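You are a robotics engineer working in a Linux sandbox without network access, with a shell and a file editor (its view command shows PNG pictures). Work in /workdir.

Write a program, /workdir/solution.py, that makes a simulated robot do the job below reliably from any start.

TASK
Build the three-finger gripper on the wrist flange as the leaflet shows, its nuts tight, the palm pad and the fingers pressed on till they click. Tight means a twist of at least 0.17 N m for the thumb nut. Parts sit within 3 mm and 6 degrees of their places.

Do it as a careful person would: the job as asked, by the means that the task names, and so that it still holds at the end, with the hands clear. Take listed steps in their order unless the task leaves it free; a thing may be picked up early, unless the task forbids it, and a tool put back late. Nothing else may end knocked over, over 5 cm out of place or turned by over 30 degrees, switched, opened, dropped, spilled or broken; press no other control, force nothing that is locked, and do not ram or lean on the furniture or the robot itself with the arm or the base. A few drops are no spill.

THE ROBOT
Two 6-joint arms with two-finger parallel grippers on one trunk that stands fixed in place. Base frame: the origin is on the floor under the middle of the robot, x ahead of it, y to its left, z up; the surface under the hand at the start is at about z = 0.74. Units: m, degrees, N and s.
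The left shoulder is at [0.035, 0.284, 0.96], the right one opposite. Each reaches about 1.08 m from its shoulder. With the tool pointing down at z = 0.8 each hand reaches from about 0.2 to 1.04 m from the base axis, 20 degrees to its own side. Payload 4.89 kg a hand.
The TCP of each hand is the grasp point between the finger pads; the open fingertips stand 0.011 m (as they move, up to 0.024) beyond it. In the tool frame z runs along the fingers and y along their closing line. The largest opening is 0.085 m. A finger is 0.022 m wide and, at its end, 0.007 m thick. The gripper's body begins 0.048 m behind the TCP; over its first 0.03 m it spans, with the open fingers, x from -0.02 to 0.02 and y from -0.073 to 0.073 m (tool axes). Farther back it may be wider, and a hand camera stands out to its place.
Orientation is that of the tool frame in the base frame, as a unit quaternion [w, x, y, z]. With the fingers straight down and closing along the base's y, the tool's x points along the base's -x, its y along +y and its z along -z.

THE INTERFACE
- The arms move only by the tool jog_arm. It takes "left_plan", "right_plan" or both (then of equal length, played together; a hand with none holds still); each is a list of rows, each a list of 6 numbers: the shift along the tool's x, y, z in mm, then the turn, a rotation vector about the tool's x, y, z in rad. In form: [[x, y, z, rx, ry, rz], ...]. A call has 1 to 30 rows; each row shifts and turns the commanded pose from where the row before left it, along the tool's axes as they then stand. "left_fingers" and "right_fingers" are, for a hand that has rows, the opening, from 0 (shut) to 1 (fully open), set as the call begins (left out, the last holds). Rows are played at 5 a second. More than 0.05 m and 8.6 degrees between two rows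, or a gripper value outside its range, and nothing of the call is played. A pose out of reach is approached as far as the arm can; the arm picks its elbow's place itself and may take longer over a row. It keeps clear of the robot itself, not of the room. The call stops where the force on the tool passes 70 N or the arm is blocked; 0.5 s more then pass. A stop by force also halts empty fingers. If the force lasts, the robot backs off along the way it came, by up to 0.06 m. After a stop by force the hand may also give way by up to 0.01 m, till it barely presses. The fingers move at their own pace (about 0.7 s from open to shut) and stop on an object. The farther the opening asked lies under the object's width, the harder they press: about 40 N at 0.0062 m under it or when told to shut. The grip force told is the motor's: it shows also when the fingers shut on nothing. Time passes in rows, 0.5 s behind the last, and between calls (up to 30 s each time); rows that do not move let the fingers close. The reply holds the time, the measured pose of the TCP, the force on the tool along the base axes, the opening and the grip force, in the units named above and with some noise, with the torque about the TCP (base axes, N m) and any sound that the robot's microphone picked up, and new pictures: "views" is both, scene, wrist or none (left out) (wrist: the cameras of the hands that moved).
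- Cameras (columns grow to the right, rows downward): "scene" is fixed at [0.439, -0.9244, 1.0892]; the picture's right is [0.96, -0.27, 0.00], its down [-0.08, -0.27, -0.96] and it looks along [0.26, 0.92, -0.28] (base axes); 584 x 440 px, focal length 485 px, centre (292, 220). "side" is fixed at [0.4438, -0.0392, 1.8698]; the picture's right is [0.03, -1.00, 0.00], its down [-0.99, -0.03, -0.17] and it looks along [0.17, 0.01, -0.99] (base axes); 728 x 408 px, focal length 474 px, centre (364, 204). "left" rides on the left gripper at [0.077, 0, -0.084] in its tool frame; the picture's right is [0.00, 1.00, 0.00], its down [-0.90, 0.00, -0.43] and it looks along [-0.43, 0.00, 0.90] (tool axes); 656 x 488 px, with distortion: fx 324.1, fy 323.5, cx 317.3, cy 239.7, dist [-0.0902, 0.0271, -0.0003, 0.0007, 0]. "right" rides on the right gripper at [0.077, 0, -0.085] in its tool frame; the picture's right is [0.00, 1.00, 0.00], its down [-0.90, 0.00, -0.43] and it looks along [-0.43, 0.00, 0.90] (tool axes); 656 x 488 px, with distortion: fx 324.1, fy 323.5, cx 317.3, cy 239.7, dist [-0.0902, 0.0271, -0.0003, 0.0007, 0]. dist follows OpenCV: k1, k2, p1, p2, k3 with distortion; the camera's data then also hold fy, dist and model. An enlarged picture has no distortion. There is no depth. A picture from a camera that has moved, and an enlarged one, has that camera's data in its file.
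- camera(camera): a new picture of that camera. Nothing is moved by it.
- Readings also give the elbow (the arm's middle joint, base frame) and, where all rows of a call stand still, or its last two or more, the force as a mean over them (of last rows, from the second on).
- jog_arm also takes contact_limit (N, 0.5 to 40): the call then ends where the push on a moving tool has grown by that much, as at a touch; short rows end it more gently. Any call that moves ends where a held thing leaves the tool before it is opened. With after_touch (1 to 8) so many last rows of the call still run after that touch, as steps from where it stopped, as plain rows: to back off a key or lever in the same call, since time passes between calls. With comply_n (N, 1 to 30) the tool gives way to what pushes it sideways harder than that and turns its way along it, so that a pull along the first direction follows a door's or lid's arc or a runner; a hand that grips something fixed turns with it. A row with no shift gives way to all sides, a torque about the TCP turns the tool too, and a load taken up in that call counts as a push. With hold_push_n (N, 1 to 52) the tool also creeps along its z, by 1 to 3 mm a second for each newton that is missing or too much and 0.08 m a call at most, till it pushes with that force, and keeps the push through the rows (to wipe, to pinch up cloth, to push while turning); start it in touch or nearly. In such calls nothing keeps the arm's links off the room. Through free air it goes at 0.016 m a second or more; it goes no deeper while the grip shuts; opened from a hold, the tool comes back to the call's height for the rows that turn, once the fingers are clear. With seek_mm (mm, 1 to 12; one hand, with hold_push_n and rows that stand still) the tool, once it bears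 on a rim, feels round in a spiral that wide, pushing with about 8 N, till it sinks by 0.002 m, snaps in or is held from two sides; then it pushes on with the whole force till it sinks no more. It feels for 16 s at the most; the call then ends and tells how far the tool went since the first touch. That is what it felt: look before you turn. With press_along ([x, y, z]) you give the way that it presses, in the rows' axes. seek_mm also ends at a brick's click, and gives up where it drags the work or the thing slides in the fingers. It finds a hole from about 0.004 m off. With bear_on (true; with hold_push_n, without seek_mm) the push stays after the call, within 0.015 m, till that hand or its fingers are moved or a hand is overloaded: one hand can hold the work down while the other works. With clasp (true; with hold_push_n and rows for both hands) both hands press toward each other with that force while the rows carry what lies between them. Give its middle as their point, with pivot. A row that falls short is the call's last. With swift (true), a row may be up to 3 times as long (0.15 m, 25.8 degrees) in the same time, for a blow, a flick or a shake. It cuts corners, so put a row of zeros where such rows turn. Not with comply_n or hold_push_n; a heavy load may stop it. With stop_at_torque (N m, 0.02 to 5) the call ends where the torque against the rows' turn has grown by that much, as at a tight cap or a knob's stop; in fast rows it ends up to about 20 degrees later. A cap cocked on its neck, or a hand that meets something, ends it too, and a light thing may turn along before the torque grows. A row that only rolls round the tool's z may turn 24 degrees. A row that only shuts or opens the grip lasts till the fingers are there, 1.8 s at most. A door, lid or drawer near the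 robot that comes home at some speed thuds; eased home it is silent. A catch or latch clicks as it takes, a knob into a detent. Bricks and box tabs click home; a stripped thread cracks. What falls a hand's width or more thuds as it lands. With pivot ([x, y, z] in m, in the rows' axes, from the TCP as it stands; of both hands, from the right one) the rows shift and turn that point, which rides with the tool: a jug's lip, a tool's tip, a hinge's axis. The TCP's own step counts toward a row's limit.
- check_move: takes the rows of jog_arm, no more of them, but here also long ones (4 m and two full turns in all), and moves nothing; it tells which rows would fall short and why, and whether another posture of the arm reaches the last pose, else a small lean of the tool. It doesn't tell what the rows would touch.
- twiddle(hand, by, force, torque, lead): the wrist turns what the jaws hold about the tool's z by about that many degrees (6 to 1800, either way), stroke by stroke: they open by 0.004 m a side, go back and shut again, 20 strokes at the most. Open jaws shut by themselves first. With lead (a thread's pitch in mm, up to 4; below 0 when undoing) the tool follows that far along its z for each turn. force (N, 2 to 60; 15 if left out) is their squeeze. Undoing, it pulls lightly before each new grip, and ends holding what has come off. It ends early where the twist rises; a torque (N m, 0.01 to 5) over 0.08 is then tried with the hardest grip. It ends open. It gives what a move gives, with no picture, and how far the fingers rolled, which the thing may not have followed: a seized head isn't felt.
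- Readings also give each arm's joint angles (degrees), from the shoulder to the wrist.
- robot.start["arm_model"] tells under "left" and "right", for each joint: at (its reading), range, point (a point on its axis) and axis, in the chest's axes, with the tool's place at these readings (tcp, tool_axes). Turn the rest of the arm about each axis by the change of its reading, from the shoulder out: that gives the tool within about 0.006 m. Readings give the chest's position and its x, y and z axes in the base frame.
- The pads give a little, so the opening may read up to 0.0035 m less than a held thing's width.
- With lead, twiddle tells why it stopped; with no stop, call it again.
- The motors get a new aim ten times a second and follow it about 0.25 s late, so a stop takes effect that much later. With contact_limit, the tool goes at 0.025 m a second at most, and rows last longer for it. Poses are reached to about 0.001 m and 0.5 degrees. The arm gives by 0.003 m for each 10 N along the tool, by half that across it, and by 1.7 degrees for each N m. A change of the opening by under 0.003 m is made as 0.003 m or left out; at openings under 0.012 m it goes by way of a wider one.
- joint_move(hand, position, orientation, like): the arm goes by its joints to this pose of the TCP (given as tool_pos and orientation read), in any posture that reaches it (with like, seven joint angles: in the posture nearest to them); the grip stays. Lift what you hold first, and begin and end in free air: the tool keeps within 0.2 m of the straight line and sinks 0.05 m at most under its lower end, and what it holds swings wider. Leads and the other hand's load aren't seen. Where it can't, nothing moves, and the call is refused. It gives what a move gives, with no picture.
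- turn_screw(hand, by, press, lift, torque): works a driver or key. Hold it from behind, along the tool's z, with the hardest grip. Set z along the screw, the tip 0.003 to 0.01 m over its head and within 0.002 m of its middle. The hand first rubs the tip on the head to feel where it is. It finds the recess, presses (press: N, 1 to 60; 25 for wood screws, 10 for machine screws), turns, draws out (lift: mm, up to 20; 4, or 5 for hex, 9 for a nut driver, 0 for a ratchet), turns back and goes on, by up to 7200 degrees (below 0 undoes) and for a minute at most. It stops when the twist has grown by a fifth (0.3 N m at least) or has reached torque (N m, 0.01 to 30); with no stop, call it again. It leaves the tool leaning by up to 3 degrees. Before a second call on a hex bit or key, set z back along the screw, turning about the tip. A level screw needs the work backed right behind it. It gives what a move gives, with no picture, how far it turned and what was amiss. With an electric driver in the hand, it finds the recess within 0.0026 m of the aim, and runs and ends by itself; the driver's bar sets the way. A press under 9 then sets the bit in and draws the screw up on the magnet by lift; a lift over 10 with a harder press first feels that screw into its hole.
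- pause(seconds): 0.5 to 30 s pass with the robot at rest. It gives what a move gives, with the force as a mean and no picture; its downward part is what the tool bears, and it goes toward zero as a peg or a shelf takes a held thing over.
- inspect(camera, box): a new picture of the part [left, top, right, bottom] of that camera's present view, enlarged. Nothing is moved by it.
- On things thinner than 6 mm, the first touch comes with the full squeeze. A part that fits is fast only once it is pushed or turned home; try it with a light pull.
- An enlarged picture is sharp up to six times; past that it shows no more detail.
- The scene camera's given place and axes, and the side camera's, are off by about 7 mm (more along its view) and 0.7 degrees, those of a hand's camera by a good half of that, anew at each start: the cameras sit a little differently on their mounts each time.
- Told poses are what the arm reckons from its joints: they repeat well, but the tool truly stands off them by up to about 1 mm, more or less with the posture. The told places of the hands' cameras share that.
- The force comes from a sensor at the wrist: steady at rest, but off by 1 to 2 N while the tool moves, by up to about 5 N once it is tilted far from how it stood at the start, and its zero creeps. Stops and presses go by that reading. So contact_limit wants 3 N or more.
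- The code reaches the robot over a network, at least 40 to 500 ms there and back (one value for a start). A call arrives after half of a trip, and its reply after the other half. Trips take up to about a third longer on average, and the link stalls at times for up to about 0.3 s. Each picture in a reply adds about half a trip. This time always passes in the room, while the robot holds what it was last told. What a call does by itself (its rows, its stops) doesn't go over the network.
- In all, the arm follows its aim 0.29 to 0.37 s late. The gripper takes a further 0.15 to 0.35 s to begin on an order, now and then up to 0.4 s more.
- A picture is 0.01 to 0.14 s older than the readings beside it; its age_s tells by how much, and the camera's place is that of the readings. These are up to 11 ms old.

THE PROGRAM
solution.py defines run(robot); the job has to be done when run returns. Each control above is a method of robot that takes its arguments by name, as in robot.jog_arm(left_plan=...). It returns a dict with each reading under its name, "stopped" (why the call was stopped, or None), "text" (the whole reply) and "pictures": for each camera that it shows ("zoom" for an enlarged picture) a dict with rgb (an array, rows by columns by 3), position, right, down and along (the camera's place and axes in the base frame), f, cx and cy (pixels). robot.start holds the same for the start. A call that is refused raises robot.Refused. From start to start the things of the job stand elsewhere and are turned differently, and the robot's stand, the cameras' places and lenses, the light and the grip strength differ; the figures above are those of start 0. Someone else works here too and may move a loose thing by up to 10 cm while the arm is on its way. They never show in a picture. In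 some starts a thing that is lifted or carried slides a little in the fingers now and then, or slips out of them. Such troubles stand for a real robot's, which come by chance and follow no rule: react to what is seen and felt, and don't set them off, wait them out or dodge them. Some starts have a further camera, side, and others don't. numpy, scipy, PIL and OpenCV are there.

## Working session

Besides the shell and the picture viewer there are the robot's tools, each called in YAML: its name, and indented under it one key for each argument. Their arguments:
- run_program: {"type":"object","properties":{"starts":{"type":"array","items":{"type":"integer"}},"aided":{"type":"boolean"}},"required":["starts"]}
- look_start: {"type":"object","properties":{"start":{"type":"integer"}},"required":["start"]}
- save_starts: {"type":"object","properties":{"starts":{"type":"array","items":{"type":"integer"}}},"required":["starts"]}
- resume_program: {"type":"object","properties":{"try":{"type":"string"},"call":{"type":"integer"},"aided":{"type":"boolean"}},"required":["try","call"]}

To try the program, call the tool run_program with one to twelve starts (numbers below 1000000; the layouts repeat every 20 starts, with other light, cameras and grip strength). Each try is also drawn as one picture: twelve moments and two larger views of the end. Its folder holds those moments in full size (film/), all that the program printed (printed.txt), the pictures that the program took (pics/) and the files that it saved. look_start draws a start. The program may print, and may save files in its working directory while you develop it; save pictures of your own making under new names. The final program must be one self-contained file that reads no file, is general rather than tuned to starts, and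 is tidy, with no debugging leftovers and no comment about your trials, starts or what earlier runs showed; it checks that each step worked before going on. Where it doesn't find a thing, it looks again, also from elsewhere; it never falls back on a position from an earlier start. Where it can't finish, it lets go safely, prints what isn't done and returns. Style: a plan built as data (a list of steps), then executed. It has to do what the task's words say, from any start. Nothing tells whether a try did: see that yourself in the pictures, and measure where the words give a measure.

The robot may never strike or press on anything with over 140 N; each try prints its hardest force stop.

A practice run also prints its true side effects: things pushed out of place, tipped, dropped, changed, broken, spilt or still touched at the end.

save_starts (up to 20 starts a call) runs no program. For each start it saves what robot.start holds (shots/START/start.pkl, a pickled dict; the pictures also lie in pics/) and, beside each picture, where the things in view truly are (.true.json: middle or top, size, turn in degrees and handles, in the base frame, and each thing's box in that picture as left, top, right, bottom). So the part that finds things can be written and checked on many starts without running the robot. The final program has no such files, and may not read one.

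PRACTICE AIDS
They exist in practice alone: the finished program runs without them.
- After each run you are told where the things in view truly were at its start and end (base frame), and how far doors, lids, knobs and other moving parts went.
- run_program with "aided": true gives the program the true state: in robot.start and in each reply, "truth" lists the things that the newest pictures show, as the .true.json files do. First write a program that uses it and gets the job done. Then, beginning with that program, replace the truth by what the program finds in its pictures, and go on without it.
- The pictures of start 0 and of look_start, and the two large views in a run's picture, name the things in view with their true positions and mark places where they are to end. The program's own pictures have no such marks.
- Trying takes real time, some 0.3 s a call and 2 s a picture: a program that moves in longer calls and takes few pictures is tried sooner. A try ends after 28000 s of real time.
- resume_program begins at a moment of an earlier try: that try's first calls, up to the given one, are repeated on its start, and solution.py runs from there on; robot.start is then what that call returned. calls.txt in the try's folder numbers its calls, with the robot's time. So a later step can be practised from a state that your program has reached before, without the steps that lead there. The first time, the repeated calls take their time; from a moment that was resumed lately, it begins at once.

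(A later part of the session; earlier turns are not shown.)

```bash
cd /workdir; cat src/d_arm.py src/e_bench.py
```

```text
# ----------------------------------------------------------------------------------------------------------- arms

STILL = [0.0] * 6
FULL_GAP = 0.085


def lean_and_turn(T):
    """A tool's orientation as a lean from the vertical (a rotation vector) and a turn about the vertical."""
    lean = swing(-Z, T[:3, 2])
    return lean, bearing(twist(np.r_[0, 0, 0, -lean])[:3, :3] @ T[:3, 1]) - 90


class Arm:
    """One arm: its readings, its kinematics, and its moves."""

    def __init__(self, robot, side):
        self.robot, self.side = robot, side
        self.sign = 1 if side == "left" else -1
        self.clicked = False                # whether a click has been heard during this arm's moves
        self.read(robot.start)
        self.aim = self.T                   # the commanded pose
        self.lens = robot.start["pictures"][side]
        self.camera = inv(self.T) @ camera_pose(self.lens)
        self.grey = np.zeros(2)             # the bench's redness and yellowness in this camera
        self.load = None                    # the thing in the jaws, with its pose in the tool frame
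        self.width = 0.0                    # how wide that thing is between the jaws
        model = robot.start["arm_model"][side]
        chest = pose(np.transpose(robot.start["chest axes"]), robot.start["chest position"])
        at = carry(chest, model["point"] + [model["tcp"]])
        across = chest[:3, :3] @ model["axis"][1]

        def span(i, j):
            return length(np.cross(at[j] - at[i], across))
        self.base, self.range = at[0], np.array(model["range"])[[0, 1, 3, 4, 5, 6]]
        self.upper, self.fore, self.link = span(1, 3), span(3, 4), span(5, 6) / math.sqrt(2)
        self.offset = (at[5] - at[0]) @ across
        self.hand = length(at[7] - at[6]) + self.link

    def read(self, reply):
        w, x, y, z = reply[self.side + "_orientation"]
        self.T = pose(Rotation.from_quat([x, y, z, w]).as_matrix(), reply[self.side + "_tool_pos"])
        self.gap = reply[self.side + "_finger_gap"]
        self.force = np.array(reply.get(self.side + "_mean force", reply[self.side + "_ft_force"]))  # dev
        self.clicked |= any(line.startswith("heard") and ("snap" in line or "click" in line)
                            for line in reply.get("text", "").splitlines())
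        self.joints = np.array(reply[self.side + "_joint angles"])[[0, 1, 3, 4, 5, 6]]
        self.reply = reply
        return reply

    def posture(self, T, spare=8):
        """The joint angles for a tool pose and balls (x, y, z, radius) round the wrist; None if it is out of reach."""
        z = T[:3, 2]
        wrist = T[:3, 3] - self.hand * z
        out = wrist - self.base
        if math.hypot(out[0], out[1]) < 0.25:
            return None
        pan = math.atan2(out[1], out[0]) - math.asin(self.offset / math.hypot(out[0], out[1]))
        ahead, across = np.array([math.cos(pan), math.sin(pan), 0]), np.array([-math.sin(pan), math.cos(pan), 0])
        link = unit(np.cross(z, across))
        u, v = (out - self.link * link) @ ahead, (out - self.link * link)[2]
        bend = (u * u + v * v - self.upper ** 2 - self.fore ** 2) / (2 * self.upper * self.fore)
        if abs(bend) >= 1:
            return None
        elbow = math.acos(bend)
        lift = math.atan2(u, v) - math.atan2(self.fore * math.sin(elbow), self.upper + self.fore * bend)
        roll = math.atan2(-T[:3, 0] @ np.cross(link, z), T[:3, 1] @ np.cross(link, z))
        q = np.degrees([-self.sign * pan, lift, elbow, lift + elbow + math.atan2(link[2], link @ ahead),
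                        math.acos(-self.sign * z @ across), self.sign * roll])
        if (q < self.range[:, 0] + spare).any() or (q > self.range[:, 1] - spare).any() or q[2] < 2 + 2 * spare:
            return None
        joint = wrist - self.link * link
        forearm = joint - self.offset * across
        balls = [(T[:3, 3] - 0.15 * z, 0.045), (wrist, 0.06), (wrist - 0.03 * z, 0.055), (joint, 0.06),
                 (joint - 0.03 * link, 0.055), (forearm, 0.06), (forearm - 0.3 * self.offset * across, 0.055)]
        return q, np.array([np.r_[p, r] for p, r in balls])

    def way(self, start, goal, step):
        """Poses from start to goal, turning the way round that the last joint allows."""
        (lean0, turn0), (lean1, turn1) = lean_and_turn(start), lean_and_turn(goal)
        turn = wrap(turn1 - turn0)
        ends = [self.posture(T, -3) for T in (start, goal)]
        if all(ends):
            change = ends[1][0] - ends[0][0]
            turn += 360 * round((self.sign * (change[5] - change[0]) - turn) / 360)
        swept = math.hypot(math.degrees(length(lean1 - lean0)), turn) * 1.1
        n = max(1, math.ceil(length(goal[:3, 3] - start[:3, 3]) / step), math.ceil(swept / 8))
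        return [twist(np.r_[(1 - s) * start[:3, 3] + s * goal[:3, 3], (1 - s) * lean0 + s * lean1])
                @ frame(rz=turn0 + s * turn) @ DOWN for s in np.arange(1, n + 1) / n]

    def ask(self, control, **arguments):
        try:
            return getattr(self.robot, control)(**arguments)
        except self.robot.Refused as refusal:
            raise Trouble(f"the robot refused {control}: {refusal}") from None

    def play(self, poses, gap=None, **options):
        """Plays a list of poses; tells whether they ran to their end."""
        if gap is not None:
            options[self.side + "_fingers"] = float(np.clip(gap / FULL_GAP, 0, 1))
        for i in range(0, len(poses), 30):
            batch, before = poses[i:i + 30], self.T
            rows = [(untwist(inv(a) @ b) * [1000, 1000, 1000, 1, 1, 1]).tolist() for a, b in zip([self.aim] + batch, batch)]
            stopped = self.read(self.ask("jog_arm", **{self.side + "_plan": rows}, **options))["stopped"]
            self.aim = self.T if stopped else batch[-1]
            if self.load and "left the tool" in str(stopped):
                self.read(self.ask("jog_arm", **{self.side + "_plan": [STILL] * 5, self.side + "_fingers": 0}))
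            if self.load and self.gap < 4 * MM:
                self.load = None
                raise Dropped((self.T if stopped else before)[:3, 3])
            if stopped:
                return False
        return True

    def set_jaws(self, gap):
        self.play([self.aim], gap)
        self.play([self.aim])

    def move(self, *goals, gap=None, step=0.04):
        """Goes through free air by way of the goals."""
        for _ in range(3):
            poses = []
            for goal in goals:
                poses += self.way(poses[-1] if poses else self.aim, goal, step)
            if not self.play(poses + [poses[-1]], gap):
                raise Trouble(f"the {self.side} arm was stopped")
            off, turn = apart(self.T, goals[-1])
            if off < 0.002 and turn < 1.2:
                return
            self.aim, goals = self.T, goals[-1:]
        raise Trouble(f"the {self.side} arm does not reach its pose")

    def feel(self, goal, back, distances, limit):
        """Nears the goal by these distances (mm) till something pushes back this hard; tells whether the way was free."""
        poses = [shifted(goal, d * MM * back) for d in distances]
        free = self.play(self.way(self.aim, poses[0], 5 * MM) + poses[1:], contact_limit=limit)
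        self.aim = self.T
        return free

    def push(self, force, seconds, **options):
        """Presses straight down for a while."""
        self.play([self.aim] * round(5 * seconds), hold_push_n=force, press_along=(-self.T[2, :3]).tolist(), **options)
        self.aim = self.T

    def twiddle(self, **options):
        self.read(self.ask("twiddle", hand=self.side, **options))
        self.aim = self.T
        return self.reply

    def meets_twist(self, torque):
        """Takes hold of what is between the jaws and turns it clockwise; tells whether it resists with this torque."""
        opening = self.gap
        if -self.sign * self.joints[5] > 110:
            self.move(self.aim @ frame(rz=-60))
        self.set_jaws(0)
        more = np.clip(torque - self.reply[self.side + "_ft_torque"][2], 0.05, torque + 0.05)
        self.play([self.aim @ frame(rz=turn) for turn in range(4, 44, 4)], stop_at_torque=float(more))
        met = "torque grew" in str(self.reply["stopped"])
        self.set_jaws(opening)
        return met

    def look(self, points=None):
        """An enlarged picture of these points, or of all that the jaws leave in view."""
        height, width = self.lens["rgb"].shape[:2]
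        box = np.array([0.2 * width, 0, 0.77 * width, 0.57 * height])
        if points is not None:
            local = carry(inv(self.T @ self.camera), points)
            xy = np.clip(local[:, :2] / np.maximum(local[:, 2:], 0.02), -1, 1)
            squeeze = 1 + self.lens.get("dist", [0])[0] * np.sum(xy * xy, 1, keepdims=True)
            uv = xy * squeeze * self.lens["f"] + [self.lens["cx"], self.lens["cy"]]
            half = np.array([width, height]) * np.clip(np.max((np.ptp(uv, axis=0) + 20) / [width, height]), 1 / 6, 1) / 2
            middle = np.clip((uv.min(0) + uv.max(0)) / 2, half, [width, height] - half)
            box = np.r_[middle - half, middle + half]
        reply = self.ask("inspect", camera=self.side, box=[int(round(v)) for v in box])
        return View(reply["pictures"]["zoom"], self)


# ---------------------------------------------------------------------------------------------------------- bench

SIGHT = unit([-0.146, 0, 0.989])        # a line of sight, in the tool frame, that passes well clear of the jaws
SURVEY = [(0.44, 0.36), (0.44, 0.12), (0.66, 0.12), (0.86, 0.12), (0.88, 0.36), (0.66, 0.36)]
CALIBRATION = [(0, 0, 0, 0.34), (0, 0, 24, 0.25), (75, 22, 0, 0.25), (140, 0, 0, 0.24), (0, 0, -20, 0.26),
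               (-75, -22, 0, 0.25), (-140, 0, 12, 0.24)]        # the hand's turn, its two tilts, and its distance
ROUNDS = [(0, 0, 12, 0.33), (110, 18, -10, 0.31), (-110, -18, -10, 0.31)]       # standpoints round the flange, likewise
SEARCH_ORDER = ["guide", "cover", "cam", "slider", "servo", "finger", "pad", "nut", "sleeve"]
LYING = (4, 4, 1.5, 4, 4, 6)            # how far a loose thing may be off its last pose, in mm and degrees
FLAT = (4, 4, 0.05, 0.05, 0.05, 3)
CELL = 5 * MM
MAP = np.stack(np.meshgrid(np.arange(0.2, 1.3, CELL), np.arange(-0.8, 0.8, CELL), [BENCH], indexing="ij"), -1)[:, :, 0]
JAWS = [0, 1, 6, 7]                     # which of the hand's boxes are the fingertips


def around(thing, margin):
    """Points that span the thing and a margin."""
    return (carry(thing.T, thing.shape.corners[::3])[:, None] + margin * np.r_[np.eye(3), -np.eye(3)]).reshape(-1, 3)


def box_gaps(points, middles, halves):
    """How far each box stays from the points, up to 20 mm."""
    points = points[((points > (middles - halves).min(0) - 0.02) & (points < (middles + halves).max(0) + 0.02)).all(1)]
    outside = np.maximum(abs(points[:, None] - middles) - halves, 0)
    return np.sqrt(np.einsum("ijk,ijk->ij", outside, outside).min(0, initial=0.02 ** 2))


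def room_for(arm, T, gap, points, load=None, spare=8):
    """How far the fingertips, and the rest with the load, stay from the points and the bench; below 0 out of reach."""
    posture = arm.posture(T, spare)
    if posture is None or arm.sign * T[1, 3] < -0.22:
        return -1, -1
    middles, halves = hand_boxes(round(gap / MM))
    if load is not None:
        corners = carry(load.T, load.shape.corners)
        middles = np.vstack([middles, (corners.max(0) + corners.min(0)) / 2])
        halves = np.vstack([halves, np.ptp(corners, axis=0) / 2])
    points = points[abs(points[:, :2] - T[:2, 3]).max(1) < 0.4]
    gaps = np.minimum(box_gaps(carry(inv(T), points), middles, halves),
                      T[2, 3] + middles @ T[2, :3] - halves @ abs(T[2, :3]) - BENCH)
    balls = posture[1]
    lowest = (balls[:, 2] - balls[:, 3]).min()
    tall = points[points[:, 2] > lowest - 0.02]
    wrist = (np.linalg.norm(tall[:, None] - balls[:, :3], axis=2) - balls[:, 3]).min(initial=lowest - BENCH)
    return gaps[JAWS].min(), min(np.delete(gaps, JAWS).min(), wrist)


class Bench:
    """What stands where, and the means to look at it and to get about in it."""

    def __init__(self, robot, needed):
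        self.arms = [Arm(robot, "right"), Arm(robot, "left")]
        self.busy = None                    # the arm that worked last
        self.failed = []                    # arms and tool poses with which a pick went wrong
        self.needed = needed                # how many of each kind are not yet built in
        self.fixtures, self.built, self.loose = [], [], []
        self.clutter = np.zeros((0, 3))     # points that stand for all that is on the bench and has no model
        self.top = np.zeros(MAP.shape[:2], bool)

    @property
    def things(self):
        return self.fixtures + self.built + self.loose

    def obstacles(self, but=None):
        return np.concatenate([self.clutter] + [t.cloud() for t in self.things if t is not but])

    def others(self, thing):
        return [t for t in self.things if t is not thing]

    def off_axis(self, points):
        """How far the nearest of the points is from the flange's axis."""
        return np.linalg.norm((points - self.built[0].T[:3, 3]).reshape(-1, 3)[:, :2], axis=1).min()

    def rise(self, thing):
        """How far the thing has to be lifted to come clear of the built parts round it."""
        points = np.concatenate([t.cloud() for t in self.built])
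        near = np.linalg.norm((points - thing.middle)[:, :2], axis=1) < thing.shape.radius
        return max(0.03, points[near, 2].max(initial=0) + 0.012 - thing.cloud()[:, 2].min())

    # Getting about

    def route(self, arm, start, goal, gap):
        """Poses to pass on the way to the goal that keep the hand and its load clear; None if there are none."""
        points = self.obstacles()

        def room(T):
            return min(room_for(arm, T, gap, points, arm.load, 4))

        def clear(a, b):
            return all(room(T) >= min(15 * MM, *(r + 0.15 * length(T[:3, 3] - end[:3, 3]) - MM for end, r in ends))
                       and room(T) >= 0 for T in arm.way(a, b, 0.02))

        def raised(T, z, pull):
            return shifted(T, max(z - T[2, 3], 0) * Z + pull * unit((arm.base - T[:3, 3]) * [1, 1, 0]))
        ends = [(T, room(T)) for T in (start, goal)]
        if clear(start, goal):
            return [goal]
        for z, pull in sorted(itertools.product(BENCH + np.arange(0.07, 0.32, 0.03), (0, 0.06, 0.14)), key=sum):
            ups = [next((W for W in (raised(T, z, 0), raised(T, z, pull)) if room(W) > 0 and clear(T, W)), None)
                   for T in (start, goal)]
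            if all(W is not None for W in ups):
                stops = [ups[0], raised(start, z, pull), raised(goal, z, pull), ups[1]]
                if all(map(clear, stops, stops[1:])):
                    return stops + [goal]

    def travel(self, arm, goal, gap=None):
        """Takes the hand to the goal through free air, with the other arm out of the way."""
        for other in self.arms:
            if other is not arm and apart(other.T, self.parking(other))[0] > 0.01:
                self.go(other, self.parking(other))
        self.busy = arm
        self.go(arm, goal, gap)

    def go(self, arm, goal, gap=None):
        stops = self.route(arm, arm.aim, goal, max(arm.gap, gap or 0))
        if stops is None:
            raise Trouble(f"the {arm.side} hand has no clear way")
        arm.move(*stops, gap=gap)

    @staticmethod
    def parking(arm):
        return frame((0.45, 0.5 * arm.sign, BENCH + 0.34)) @ DOWN

    # Looking

    def look_from(self, arm, target, distance, turns=(0,), tilt=(0, 0)):
        """Aims the hand's camera at the target; tells whether there was a pose to do it from."""
        points, outward = self.obstacles(), frame(rz=bearing(target - arm.base))
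        for lean, turn in itertools.product(range(0, 41, 8), turns):
            T = outward @ frame(ry=-lean) @ inv(outward) @ frame(rx=tilt[0], ry=tilt[1]) @ frame(rz=turn) @ DOWN
            sight = T[:3, :3] @ SIGHT
            T[:3, 3] = target + sight * distance / sight[2] - T[:3, :3] @ arm.camera[:3, 3]
            if min(room_for(arm, T, arm.gap, points)) > 15 * MM and self.route(arm, arm.aim, T, arm.gap):
                self.travel(arm, T)
                return True
        return False

    def arms_for(self, place):
        """The arms, first the one that has the shorter way to this place."""
        return sorted(self.arms, key=lambda arm: length(arm.T[:3, 3] - place) - 0.5 * arm.sign * place[1])

    def sweep(self, shift=(0, 0)):
        """Views of the whole bench."""
        views = []
        for arm in sorted(self.arms, key=lambda arm: -apart(arm.T, self.parking(arm))[0]):
            for x, y in SURVEY:
                if self.look_from(arm, np.array([x + shift[0], arm.sign * (y + shift[1]), BENCH]), 0.39):
                    views.append(arm.look())
        return views

    def survey(self):
        """Finds the flange, calibrates both cameras on it, and maps the bench."""
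        views = []
        for shift in ((0, 0), (0.08, -0.12), (-0.08, 0.12)):
            views += self.sweep(shift)
            for arm in self.arms:
                tints = np.concatenate([v.raw_tints[::8, ::8].reshape(-1, 3) for v in views if v.arm is arm])
                arm.grey = np.median(tints[tints[:, 2] > math.log(60), :2], 0)
            flanges = [t for arm in self.arms for t in find([v for v in views if v.arm is arm], "flange", 1, [])]
            self.built = sorted((t for t in flanges if t.score > 0.45), key=lambda t: -t.score)[:1]
            if self.built:
                break
        else:
            raise GiveUp("the wrist flange is nowhere to be seen")
        for arm in sorted(self.arms, key=lambda arm: -apart(arm.T, self.parking(arm))[0]):
            flange = self.built[0]
            close = [arm.look(carry(flange.T, flange.shape.corners)) for turn, *tilt, distance in CALIBRATION
                     if self.look_from(arm, carry(flange.T, 20 * MM * Z), distance, (turn, turn / 2), tilt)]
            self.built = [calibrate(arm, close, flange)]
            views += close[:1]
        self.fixtures = [refitted(views, Thing("rack", level(t.T, BENCH)), FLAT, 4 * MM)
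                         for t in find(views, "rack", 1, self.things)[:1] if t.score > 0.42]
        self.chart(views)
        self.take_stock(views)
        self.search()

    def take_stock(self, views, fallen=False, height=0.0):
        """Forgets the loose things that the views don't bear out, and looks in them for all that are missing."""
        for thing in list(self.loose):
            seen = rated(views, refitted(views, thing, LYING, 3 * MM, self.things, most=300), self.others(thing))
            if seen.shown and seen.score < 0.42:
                print("   forgets", thing.kind, thing.middle.round(3), seen.score)  # dev
                self.loose.remove(thing)
        doubtful = []
        for kind, missing in self.missing().items():
            found = find(views, kind, missing, self.things, fallen, height)
            print("   found", kind, [(t.middle.round(3).tolist(), round(float(t.score), 2)) for t in found[:missing + 2]])  # dev
            if fallen: keep(views, self, kind)  # dev
            sure = [t for t in found if t.score > 0.7] if sum(t.score > 0.62 for t in found) <= missing else []
            doubtful += [t for t in found[:missing + 2] if t not in sure]
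            for thing in sure:
                self.note(thing)
        for thing in sorted(doubtful, key=lambda t: -t.score):
            if thing.kind in self.missing() and not any(overlap(thing, t) for t in self.things):
                self.confirm(thing)

    def confirm(self, thing):
        """Takes a close look at what may be a part."""
        for arm in self.arms_for(thing.middle):
            if self.look_from(arm, thing.middle, 0.23, (0, 60, -60, 120, -120)):
                seen = self.sight(arm.look(around(thing, 12 * MM)), thing)
                if seen:
                    self.note(seen)
                return

    def sight(self, view, thing):
        """The loose thing as a close view shows it, or None if it is not there."""
        others, guesses = self.others(thing), [thing]
        for widely in (False, True):
            if widely:
                place = np.r_[thing.middle[:2], max(BENCH, thing.cloud()[:, 2].min())]
                view.discount(others)
                guesses = likely_poses(view, thing.kind, place, RESTS[thing.kind], 4)
            free = max((examined(view, t, LYING, others) for t in guesses), key=lambda t: t.merit)
            free = examined(view, free, LYING, others, reach=MM)
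            flat = examined(view, laid_flat(free), (4, 4, 0.05, 0.03, 0.03, 6), others, reach=1.5 * MM)
            best = flat if flat.score > free.score - 0.04 and apart(flat.T, free.T)[0] < 3 * MM else free
            print(f"   sight {thing.kind} {free.score:.2f} flat {flat.score:.2f} moved", six(inv(thing.T) @ best.T), "free-flat", six(inv(flat.T) @ free.T))  # dev
            debug(view, [best], others, "sight")  # dev
            if best.score > 0.58:
                return best

    def note(self, thing):
        self.loose.append(thing)
        away = np.linalg.norm((self.clutter - thing.middle)[:, :2], axis=1)
        self.clutter = self.clutter[away > thing.shape.radius + 20 * MM]

    def missing(self):
        counts = {kind: n - sum(t.kind == kind for t in self.loose) for kind, n in self.needed.items()}
        return {kind: counts[kind] for kind in SEARCH_ORDER if counts.get(kind, 0) > 0}

    def search(self, place=None):
        """Looks for what is missing: round a place, on the flange, then over the whole bench from other standpoints."""
        def round_the_place():
            arm = self.arms_for(place)[0]
            self.take_stock([arm.look() for aside in (-0.05, 0.05) if self.look_from(
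                arm, np.array([place[0] + aside, place[1] + aside, BENCH]), 0.37, (0, 60, -60))], True)

        def on_the_flange():
            arm = self.arms_for(self.built[0].middle)[0]
            views = [arm.look() for turn, *tilt, distance in ROUNDS
                     if self.look_from(arm, self.built[0].middle, distance, (turn, turn / 2), tilt)]
            self.take_stock(views, True, 0.09)
        stages = [on_the_flange]
        if place is not None:
            stages.insert(int(self.off_axis(place) < 0.09), round_the_place)
        stages += [lambda shift=shift: self.take_stock(self.sweep(shift), True) for shift in ((0.04, 0.05), (-0.05, -0.07))]
        for stage in stages:
            if self.missing():
                print("   searching", self.missing(), stage.__name__)  # dev
                stage()

    def chart(self, views):
        """Marks the bare bench, finds the leaflet's stand, and takes whatever else is on the bench for clutter."""
        bare, pale = np.zeros((2, *MAP.shape[:2]), bool)
        for view in views:
            red, yellow, light = np.moveaxis(view.tints, 2, 0)
            plain = (abs(red) < 0.1) & (abs(yellow) < 0.11) & (light > -0.5) & (light < 0.3)
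            plain &= cv2.blur(np.linalg.norm(view.field, axis=2), (5, 5)) < 0.2
            masks = sample(np.dstack([plain, (light > 0.2) & (abs(red) < 0.25)]).astype(np.float32), view.pixels(MAP))
            bare |= (masks[..., 0] > 0.9) & view.covers(MAP)
            pale |= (masks[..., 1] > 0.5) & view.covers(MAP)
        patches = label(binary_opening(bare, iterations=2))[0]
        bare &= binary_dilation(patches == np.bincount(patches[patches > 0]).argmax(), iterations=3)
        top = cv2.fillConvexPoly(np.zeros(bare.shape, np.uint8), cv2.convexHull(np.argwhere(bare)[:, ::-1]), 1) > 0
        covered = top & ~bare & ~binary_dilation(self.footprints(self.things), iterations=2)
        patches, count = label(binary_opening(binary_closing(covered, iterations=2), iterations=5))
        if count:
            self.find_leaflet(views, MAP[patches == np.bincount(patches[pale], minlength=2)[1:].argmax() + 1])
        covered &= ~binary_dilation(self.footprints(self.fixtures), iterations=4)
        heights = np.minimum(3 * CELL * distance_transform_edt(covered), 0.1)
        self.clutter = np.concatenate([(MAP + z * Z)[::2, ::2][heights[::2, ::2] > z] for z in np.arange(0.016, 0.1, 0.012)])
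        self.top = binary_erosion(top, iterations=3)

    def find_leaflet(self, views, patch):
        """Fits the leaflet's stand to the near edge of the patch of bench that it covers."""
        rows = np.unique(patch[:, 1])
        if len(rows) * CELL > 0.3:
            front = np.array([patch[patch[:, 1] == y, 0].min() for y in rows])
            slope, x = siegelslopes(front, rows)
            y = np.mean(rows[abs(front - x - slope * rows) < 0.015][[0, -1]])
            guess = Thing("leaflet", frame((x + slope * y, y, BENCH), rz=-math.degrees(math.atan(slope))))
            self.fixtures.append(refitted(views, guess, (10, 20, 0.1, 0.1, 0.1, 3), 10 * MM))

    @staticmethod
    def footprints(things):
        mask = np.zeros(MAP.shape[:2], np.uint8)
        for thing in things:
            cells = np.round((carry(thing.T, thing.shape.corners) - MAP[0, 0])[:, 1::-1] / CELL).astype(np.int32)
            cv2.fillConvexPoly(mask, cv2.convexHull(cells), 1)
        return mask > 0
```

```bash
cd /workdir; cat src/f_grips.py
```

```text
# ---------------------------------------------------------------------------------------------------------- grips

@dataclass
class Hold:
    """Two faces to take a thing by: the point between them, the jaws' turns, the width, and how far the tips pass it."""
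    point: tuple
    turns: tuple
    width: float
    past: float
    builds: tuple = ()      # the tool's tilts at which the thing can be built in from this hold
    skew: float = 0
    cost: float = 0


@dataclass(eq=False)
class Grip:
    T: np.ndarray           # the tool's pose in the thing's frame
    width: float
    builds: bool
    cost: float


ROUND, ACROSS, ALONG = tuple(range(0, 360, 15)), (0, 180), (90, 270)
HOLDS = {
    "servo": [Hold((1, 0, 20), ACROSS, 28, 8, (0,)), Hold((12, 0, 14), ACROSS, 28, 5), Hold((12, 0, 14), ALONG, 46, 5)],
    "sleeve": [Hold((0, 0, 18), ROUND, 18, 7, (0,)), Hold((0, 0, 14), ROUND[::3], 18, 5)],
    "guide": [Hold((*carry(frame(rz=a), (49, 0, 0))[:2], 17), (a + side,), 32, 9, (0,), cost=0.5 * (side == 0))
              for a in (0, 120, 240) for side in ACROSS],
    "cam": [Hold((0, 0, 12.5), ROUND, 21.9, 5, (0,))],
    "slider": [Hold((0, 0, 17), ALONG, 14, 4, (0, 15, -15)), Hold((0, 0, 17), ACROSS, 16, 3.3, (0,), cost=0.3),
               Hold((-3, 0, 6), ALONG, 38, 4), Hold((-3, 0, 7), ACROSS, 20, 4)],
    "cover": [Hold((0, 0, 14), ROUND, 20, 6.5, (0,))],
    "nut": [Hold((0, 0, 12.5), ROUND, 23.2, 7, (0,))],
    "pad": [Hold((0, 0, 8), ROUND, 31, 4.5, (0,))],
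    "finger": [Hold((3, 0, 58), ACROSS, 17.9, 11, (0,)), Hold((3, 0, 30), ACROSS, 17.9, 5, cost=0.5),
               Hold((0.4, 0, 11), ALONG, 21, 0, skew=3.5),
               Hold((0.4, 0, 8), ALONG, 21, 6, skew=2), Hold((4, 0, 32), ALONG, 20, 6, skew=8, cost=1)],
}
STAND_OFF = 55 * MM
MOST_TILT = 52


@lru_cache(maxsize=None)
def grips_of(kind):
    """All grips on such a thing in which the hand touches it with the pads alone."""
    shape, grips = SHAPES[kind], []
    points = np.concatenate([shape.cloud(), shape.points[::2]])
    for hold in HOLDS[kind]:
        middles, halves = hand_boxes(round(hold.width + 3))
        for turn, tilt, shy in itertools.product(hold.turns, range(-180, 180, 15), (0, 2.5, 5)):
            T = (frame(np.multiply(hold.point, MM), ry=hold.skew) @ frame(rz=turn) @ frame(ry=tilt) @ DOWN
                 @ frame(((hold.past - shy) * MM - fingertip(hold.width * MM)) * Z))
            if abs(tilt) < MOST_TILT or len(RESTS[kind]) > 1:
                if box_gaps(carry(inv(T), points), middles, halves).min() > 0.25 * MM:
                    grips.append(Grip(T, hold.width * MM, tilt in hold.builds, hold.cost + 0.06 * shy ** 2))
    return grips


def tilt_of(T):
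    return angle(T[:3, 2], -Z)


def handling(arm, tool, width, ways, points, least=1.2 * MM):
    """The cost of having the jaws round this width here and leaving along the ways, and the opening to use."""
    if arm.posture(tool) is None:
        return math.inf, None
    rel = points - tool[:3, 3]
    points = points[np.linalg.norm(rel[:, :2], axis=1) < 0.1 + 1.3 * (points[:, 2] - BENCH)]
    for play in (10 * MM, 6 * MM):
        at = tool @ frame((fingertip(width) - fingertip(width + play)) * Z)
        tips, body = room_for(arm, at, width + play, points)
        for way, share in itertools.product(ways, (1, 0.6, 0.3)):
            if min(tips, body) > 0:
                tips, body = np.minimum((tips, body), room_for(arm, shifted(at, share * way), width + play, points))
        if tips > least and body > 2 * least:
            joints = arm.posture(at)[0]
            return (2 * max(0, 1 - tips / (5 * MM)) ** 2 + 3 * max(0, 1 - body / (12 * MM)) ** 2 + (play < 8 * MM)
                    + 0.5 * (joints[5] / 150) ** 4 + 2 * max(0, 1 - joints[2] / 45, joints[2] / 15 - 9.7)), width + play
    return math.inf, None


@dataclass
class Move:
    """One pick and place."""
    thing: Thing
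    arm: Arm
    grip: Grip
    opening: float
    target: np.ndarray
    builds: bool


class Planner:
    """Plans how a loose thing gets to one of its seats, by way of free spots on the bench where that is needed."""

    def __init__(self, bench, thing, seats=(), entry=0.0):
        self.bench, self.thing, self.seats, self.entry = bench, thing, seats, entry
        self.points = bench.obstacles(but=thing)
        self.costs = {}
        self.effort = 0

    def cost(self, arm, tool, width, rise):
        key = (arm.side, width, rise, *np.round(tool[:3].ravel() * 2000).astype(int))
        if key not in self.costs:
            self.costs[key] = handling(arm, tool, width, [-STAND_OFF * tool[:3, 2], rise * Z], self.points)
        return self.costs[key]

    def moves(self, start, targets, builds):
        """The moves from this pose to one of the targets, the best first."""
        queue, rise, ups = [], self.bench.rise(Thing(self.thing.kind, start)), np.array(targets)[:, 2, :3]
        self.effort += 1
        for grip in grips_of(self.thing.kind):
            pick = start @ grip.T
            if (grip.builds or not builds) and tilt_of(pick) < MOST_TILT:
                tilts = np.degrees(np.arccos(np.clip(-ups @ grip.T[:3, 2], -1, 1)))
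                for arm, k in itertools.product(self.bench.arms, np.flatnonzero(tilts < MOST_TILT)):
                    cost = (grip.cost + (tilt_of(pick) / 45) ** 2 + (tilts[k] / (20 if builds else 45)) ** 2
                            - 2 * arm.sign * pick[1, 3] + 0.3 * (arm is not self.bench.busy))
                    queue.append((cost, len(queue), arm, grip, targets[k], None))
        heapq.heapify(queue)
        while queue:
            cost, n, arm, grip, target, opening = heapq.heappop(queue)
            if opening:
                yield Move(self.thing, arm, grip, opening, target, builds)
                continue
            taking, opening = self.cost(arm, start @ grip.T, grip.width, rise)
            failures = sum(a is arm and np.less(apart(T, start @ grip.T), (0.02, 20)).all() for a, T in self.bench.failed)
            if opening and failures < 2:
                putting, fits = self.cost(arm, target @ grip.T, grip.width, self.entry + 0.015 if builds else 0.03)
                if fits:
                    heapq.heappush(queue, (cost + taking + putting + failures, n, arm, grip, target, opening))

    @cached_property
    def spots(self):
        """Roomy places on the bench, the handiest first."""
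        bench = self.bench
        taken = bench.footprints(bench.others(self.thing))
        taken[tuple(np.round((bench.clutter - MAP[0, 0])[:, :2] / CELL).astype(int).T)] = True
        room, radius = distance_transform_edt(~taken) * CELL, self.thing.shape.radius
        cost = (-12 * np.minimum(room - radius, 0.07) + 2 * np.maximum(abs(np.linalg.norm(MAP[..., :2], axis=2) - 0.62), 0.1)
                + 0.7 * np.linalg.norm(MAP - self.thing.middle, axis=2))
        cost[(room < radius + 0.012) | (distance_transform_edt(bench.top) * CELL < radius + 0.02)
             | (np.linalg.norm(MAP - bench.built[0].middle, axis=2) < 0.13 + radius)] = math.inf
        spots = []
        while len(spots) < 4 and cost.min() < math.inf:
            spots.append(MAP[np.unravel_index(cost.argmin(), cost.shape)])
            cost[np.linalg.norm(MAP - spots[-1], axis=2) < 0.08] = math.inf
        return spots

    def lays(self, rests):
        """For each of the rests and each spot, the thing's poses there at all turns."""
        return ([frame(spot, rz=turn) @ rest for turn in range(0, 360, 30)] for rest in rests for spot in self.spots)

    def stagings(self, start, last):
        """Moves to a free spot, first those that leave the thing the most upright; the last leaves it fit to build in."""
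        kind = self.thing.kind
        rests = [rest for rest in sorted(RESTS[kind], key=lambda rest: -rest[2, 2])
                 if not last or any(g.builds and tilt_of(rest @ g.T) < MOST_TILT for g in grips_of(kind))]
        for targets in self.lays(rests):
            tried = []
            for move in self.moves(start, targets, False):
                if not any(move.target is target for target in tried):
                    tried.append(move.target)
                    yield move
                if len(tried) == 3:
                    break

    def first_move(self, start, stops):
        """The first move of a way to a seat with so many stops on the bench; None if there is none."""
        if stops == 0:
            return next(self.moves(start, self.seats, True), None)
        for move in itertools.islice(self.stagings(start, stops == 1), 24):
            if self.effort > 400:
                break
            if self.first_move(move.target, stops - 1):
                return move

    def onward(self, stops):
        self.effort = 0
        return self.first_move(self.thing.T, stops)

    def aside(self):
        """A move that just takes the thing to a free spot; None if there is none."""
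        return next(self.stagings(self.thing.T, False), None)

    def resting_place(self, arm):
        """A free spot's pose for the thing that this arm holds; None if it can't be set down."""
        def cost(target):
            tool = target @ inv(arm.load.T)
            return self.cost(arm, tool, arm.width, 0.03)[0] + (tilt_of(tool) / 45) ** 2 + apart(tool, arm.T)[1] / 400
        targets = [T for turns in self.lays(RESTS[self.thing.kind]) for T in turns if tilt_of(T @ inv(arm.load.T)) < 60]
        return min((T for T in targets if cost(T) < math.inf), key=cost, default=None)
```

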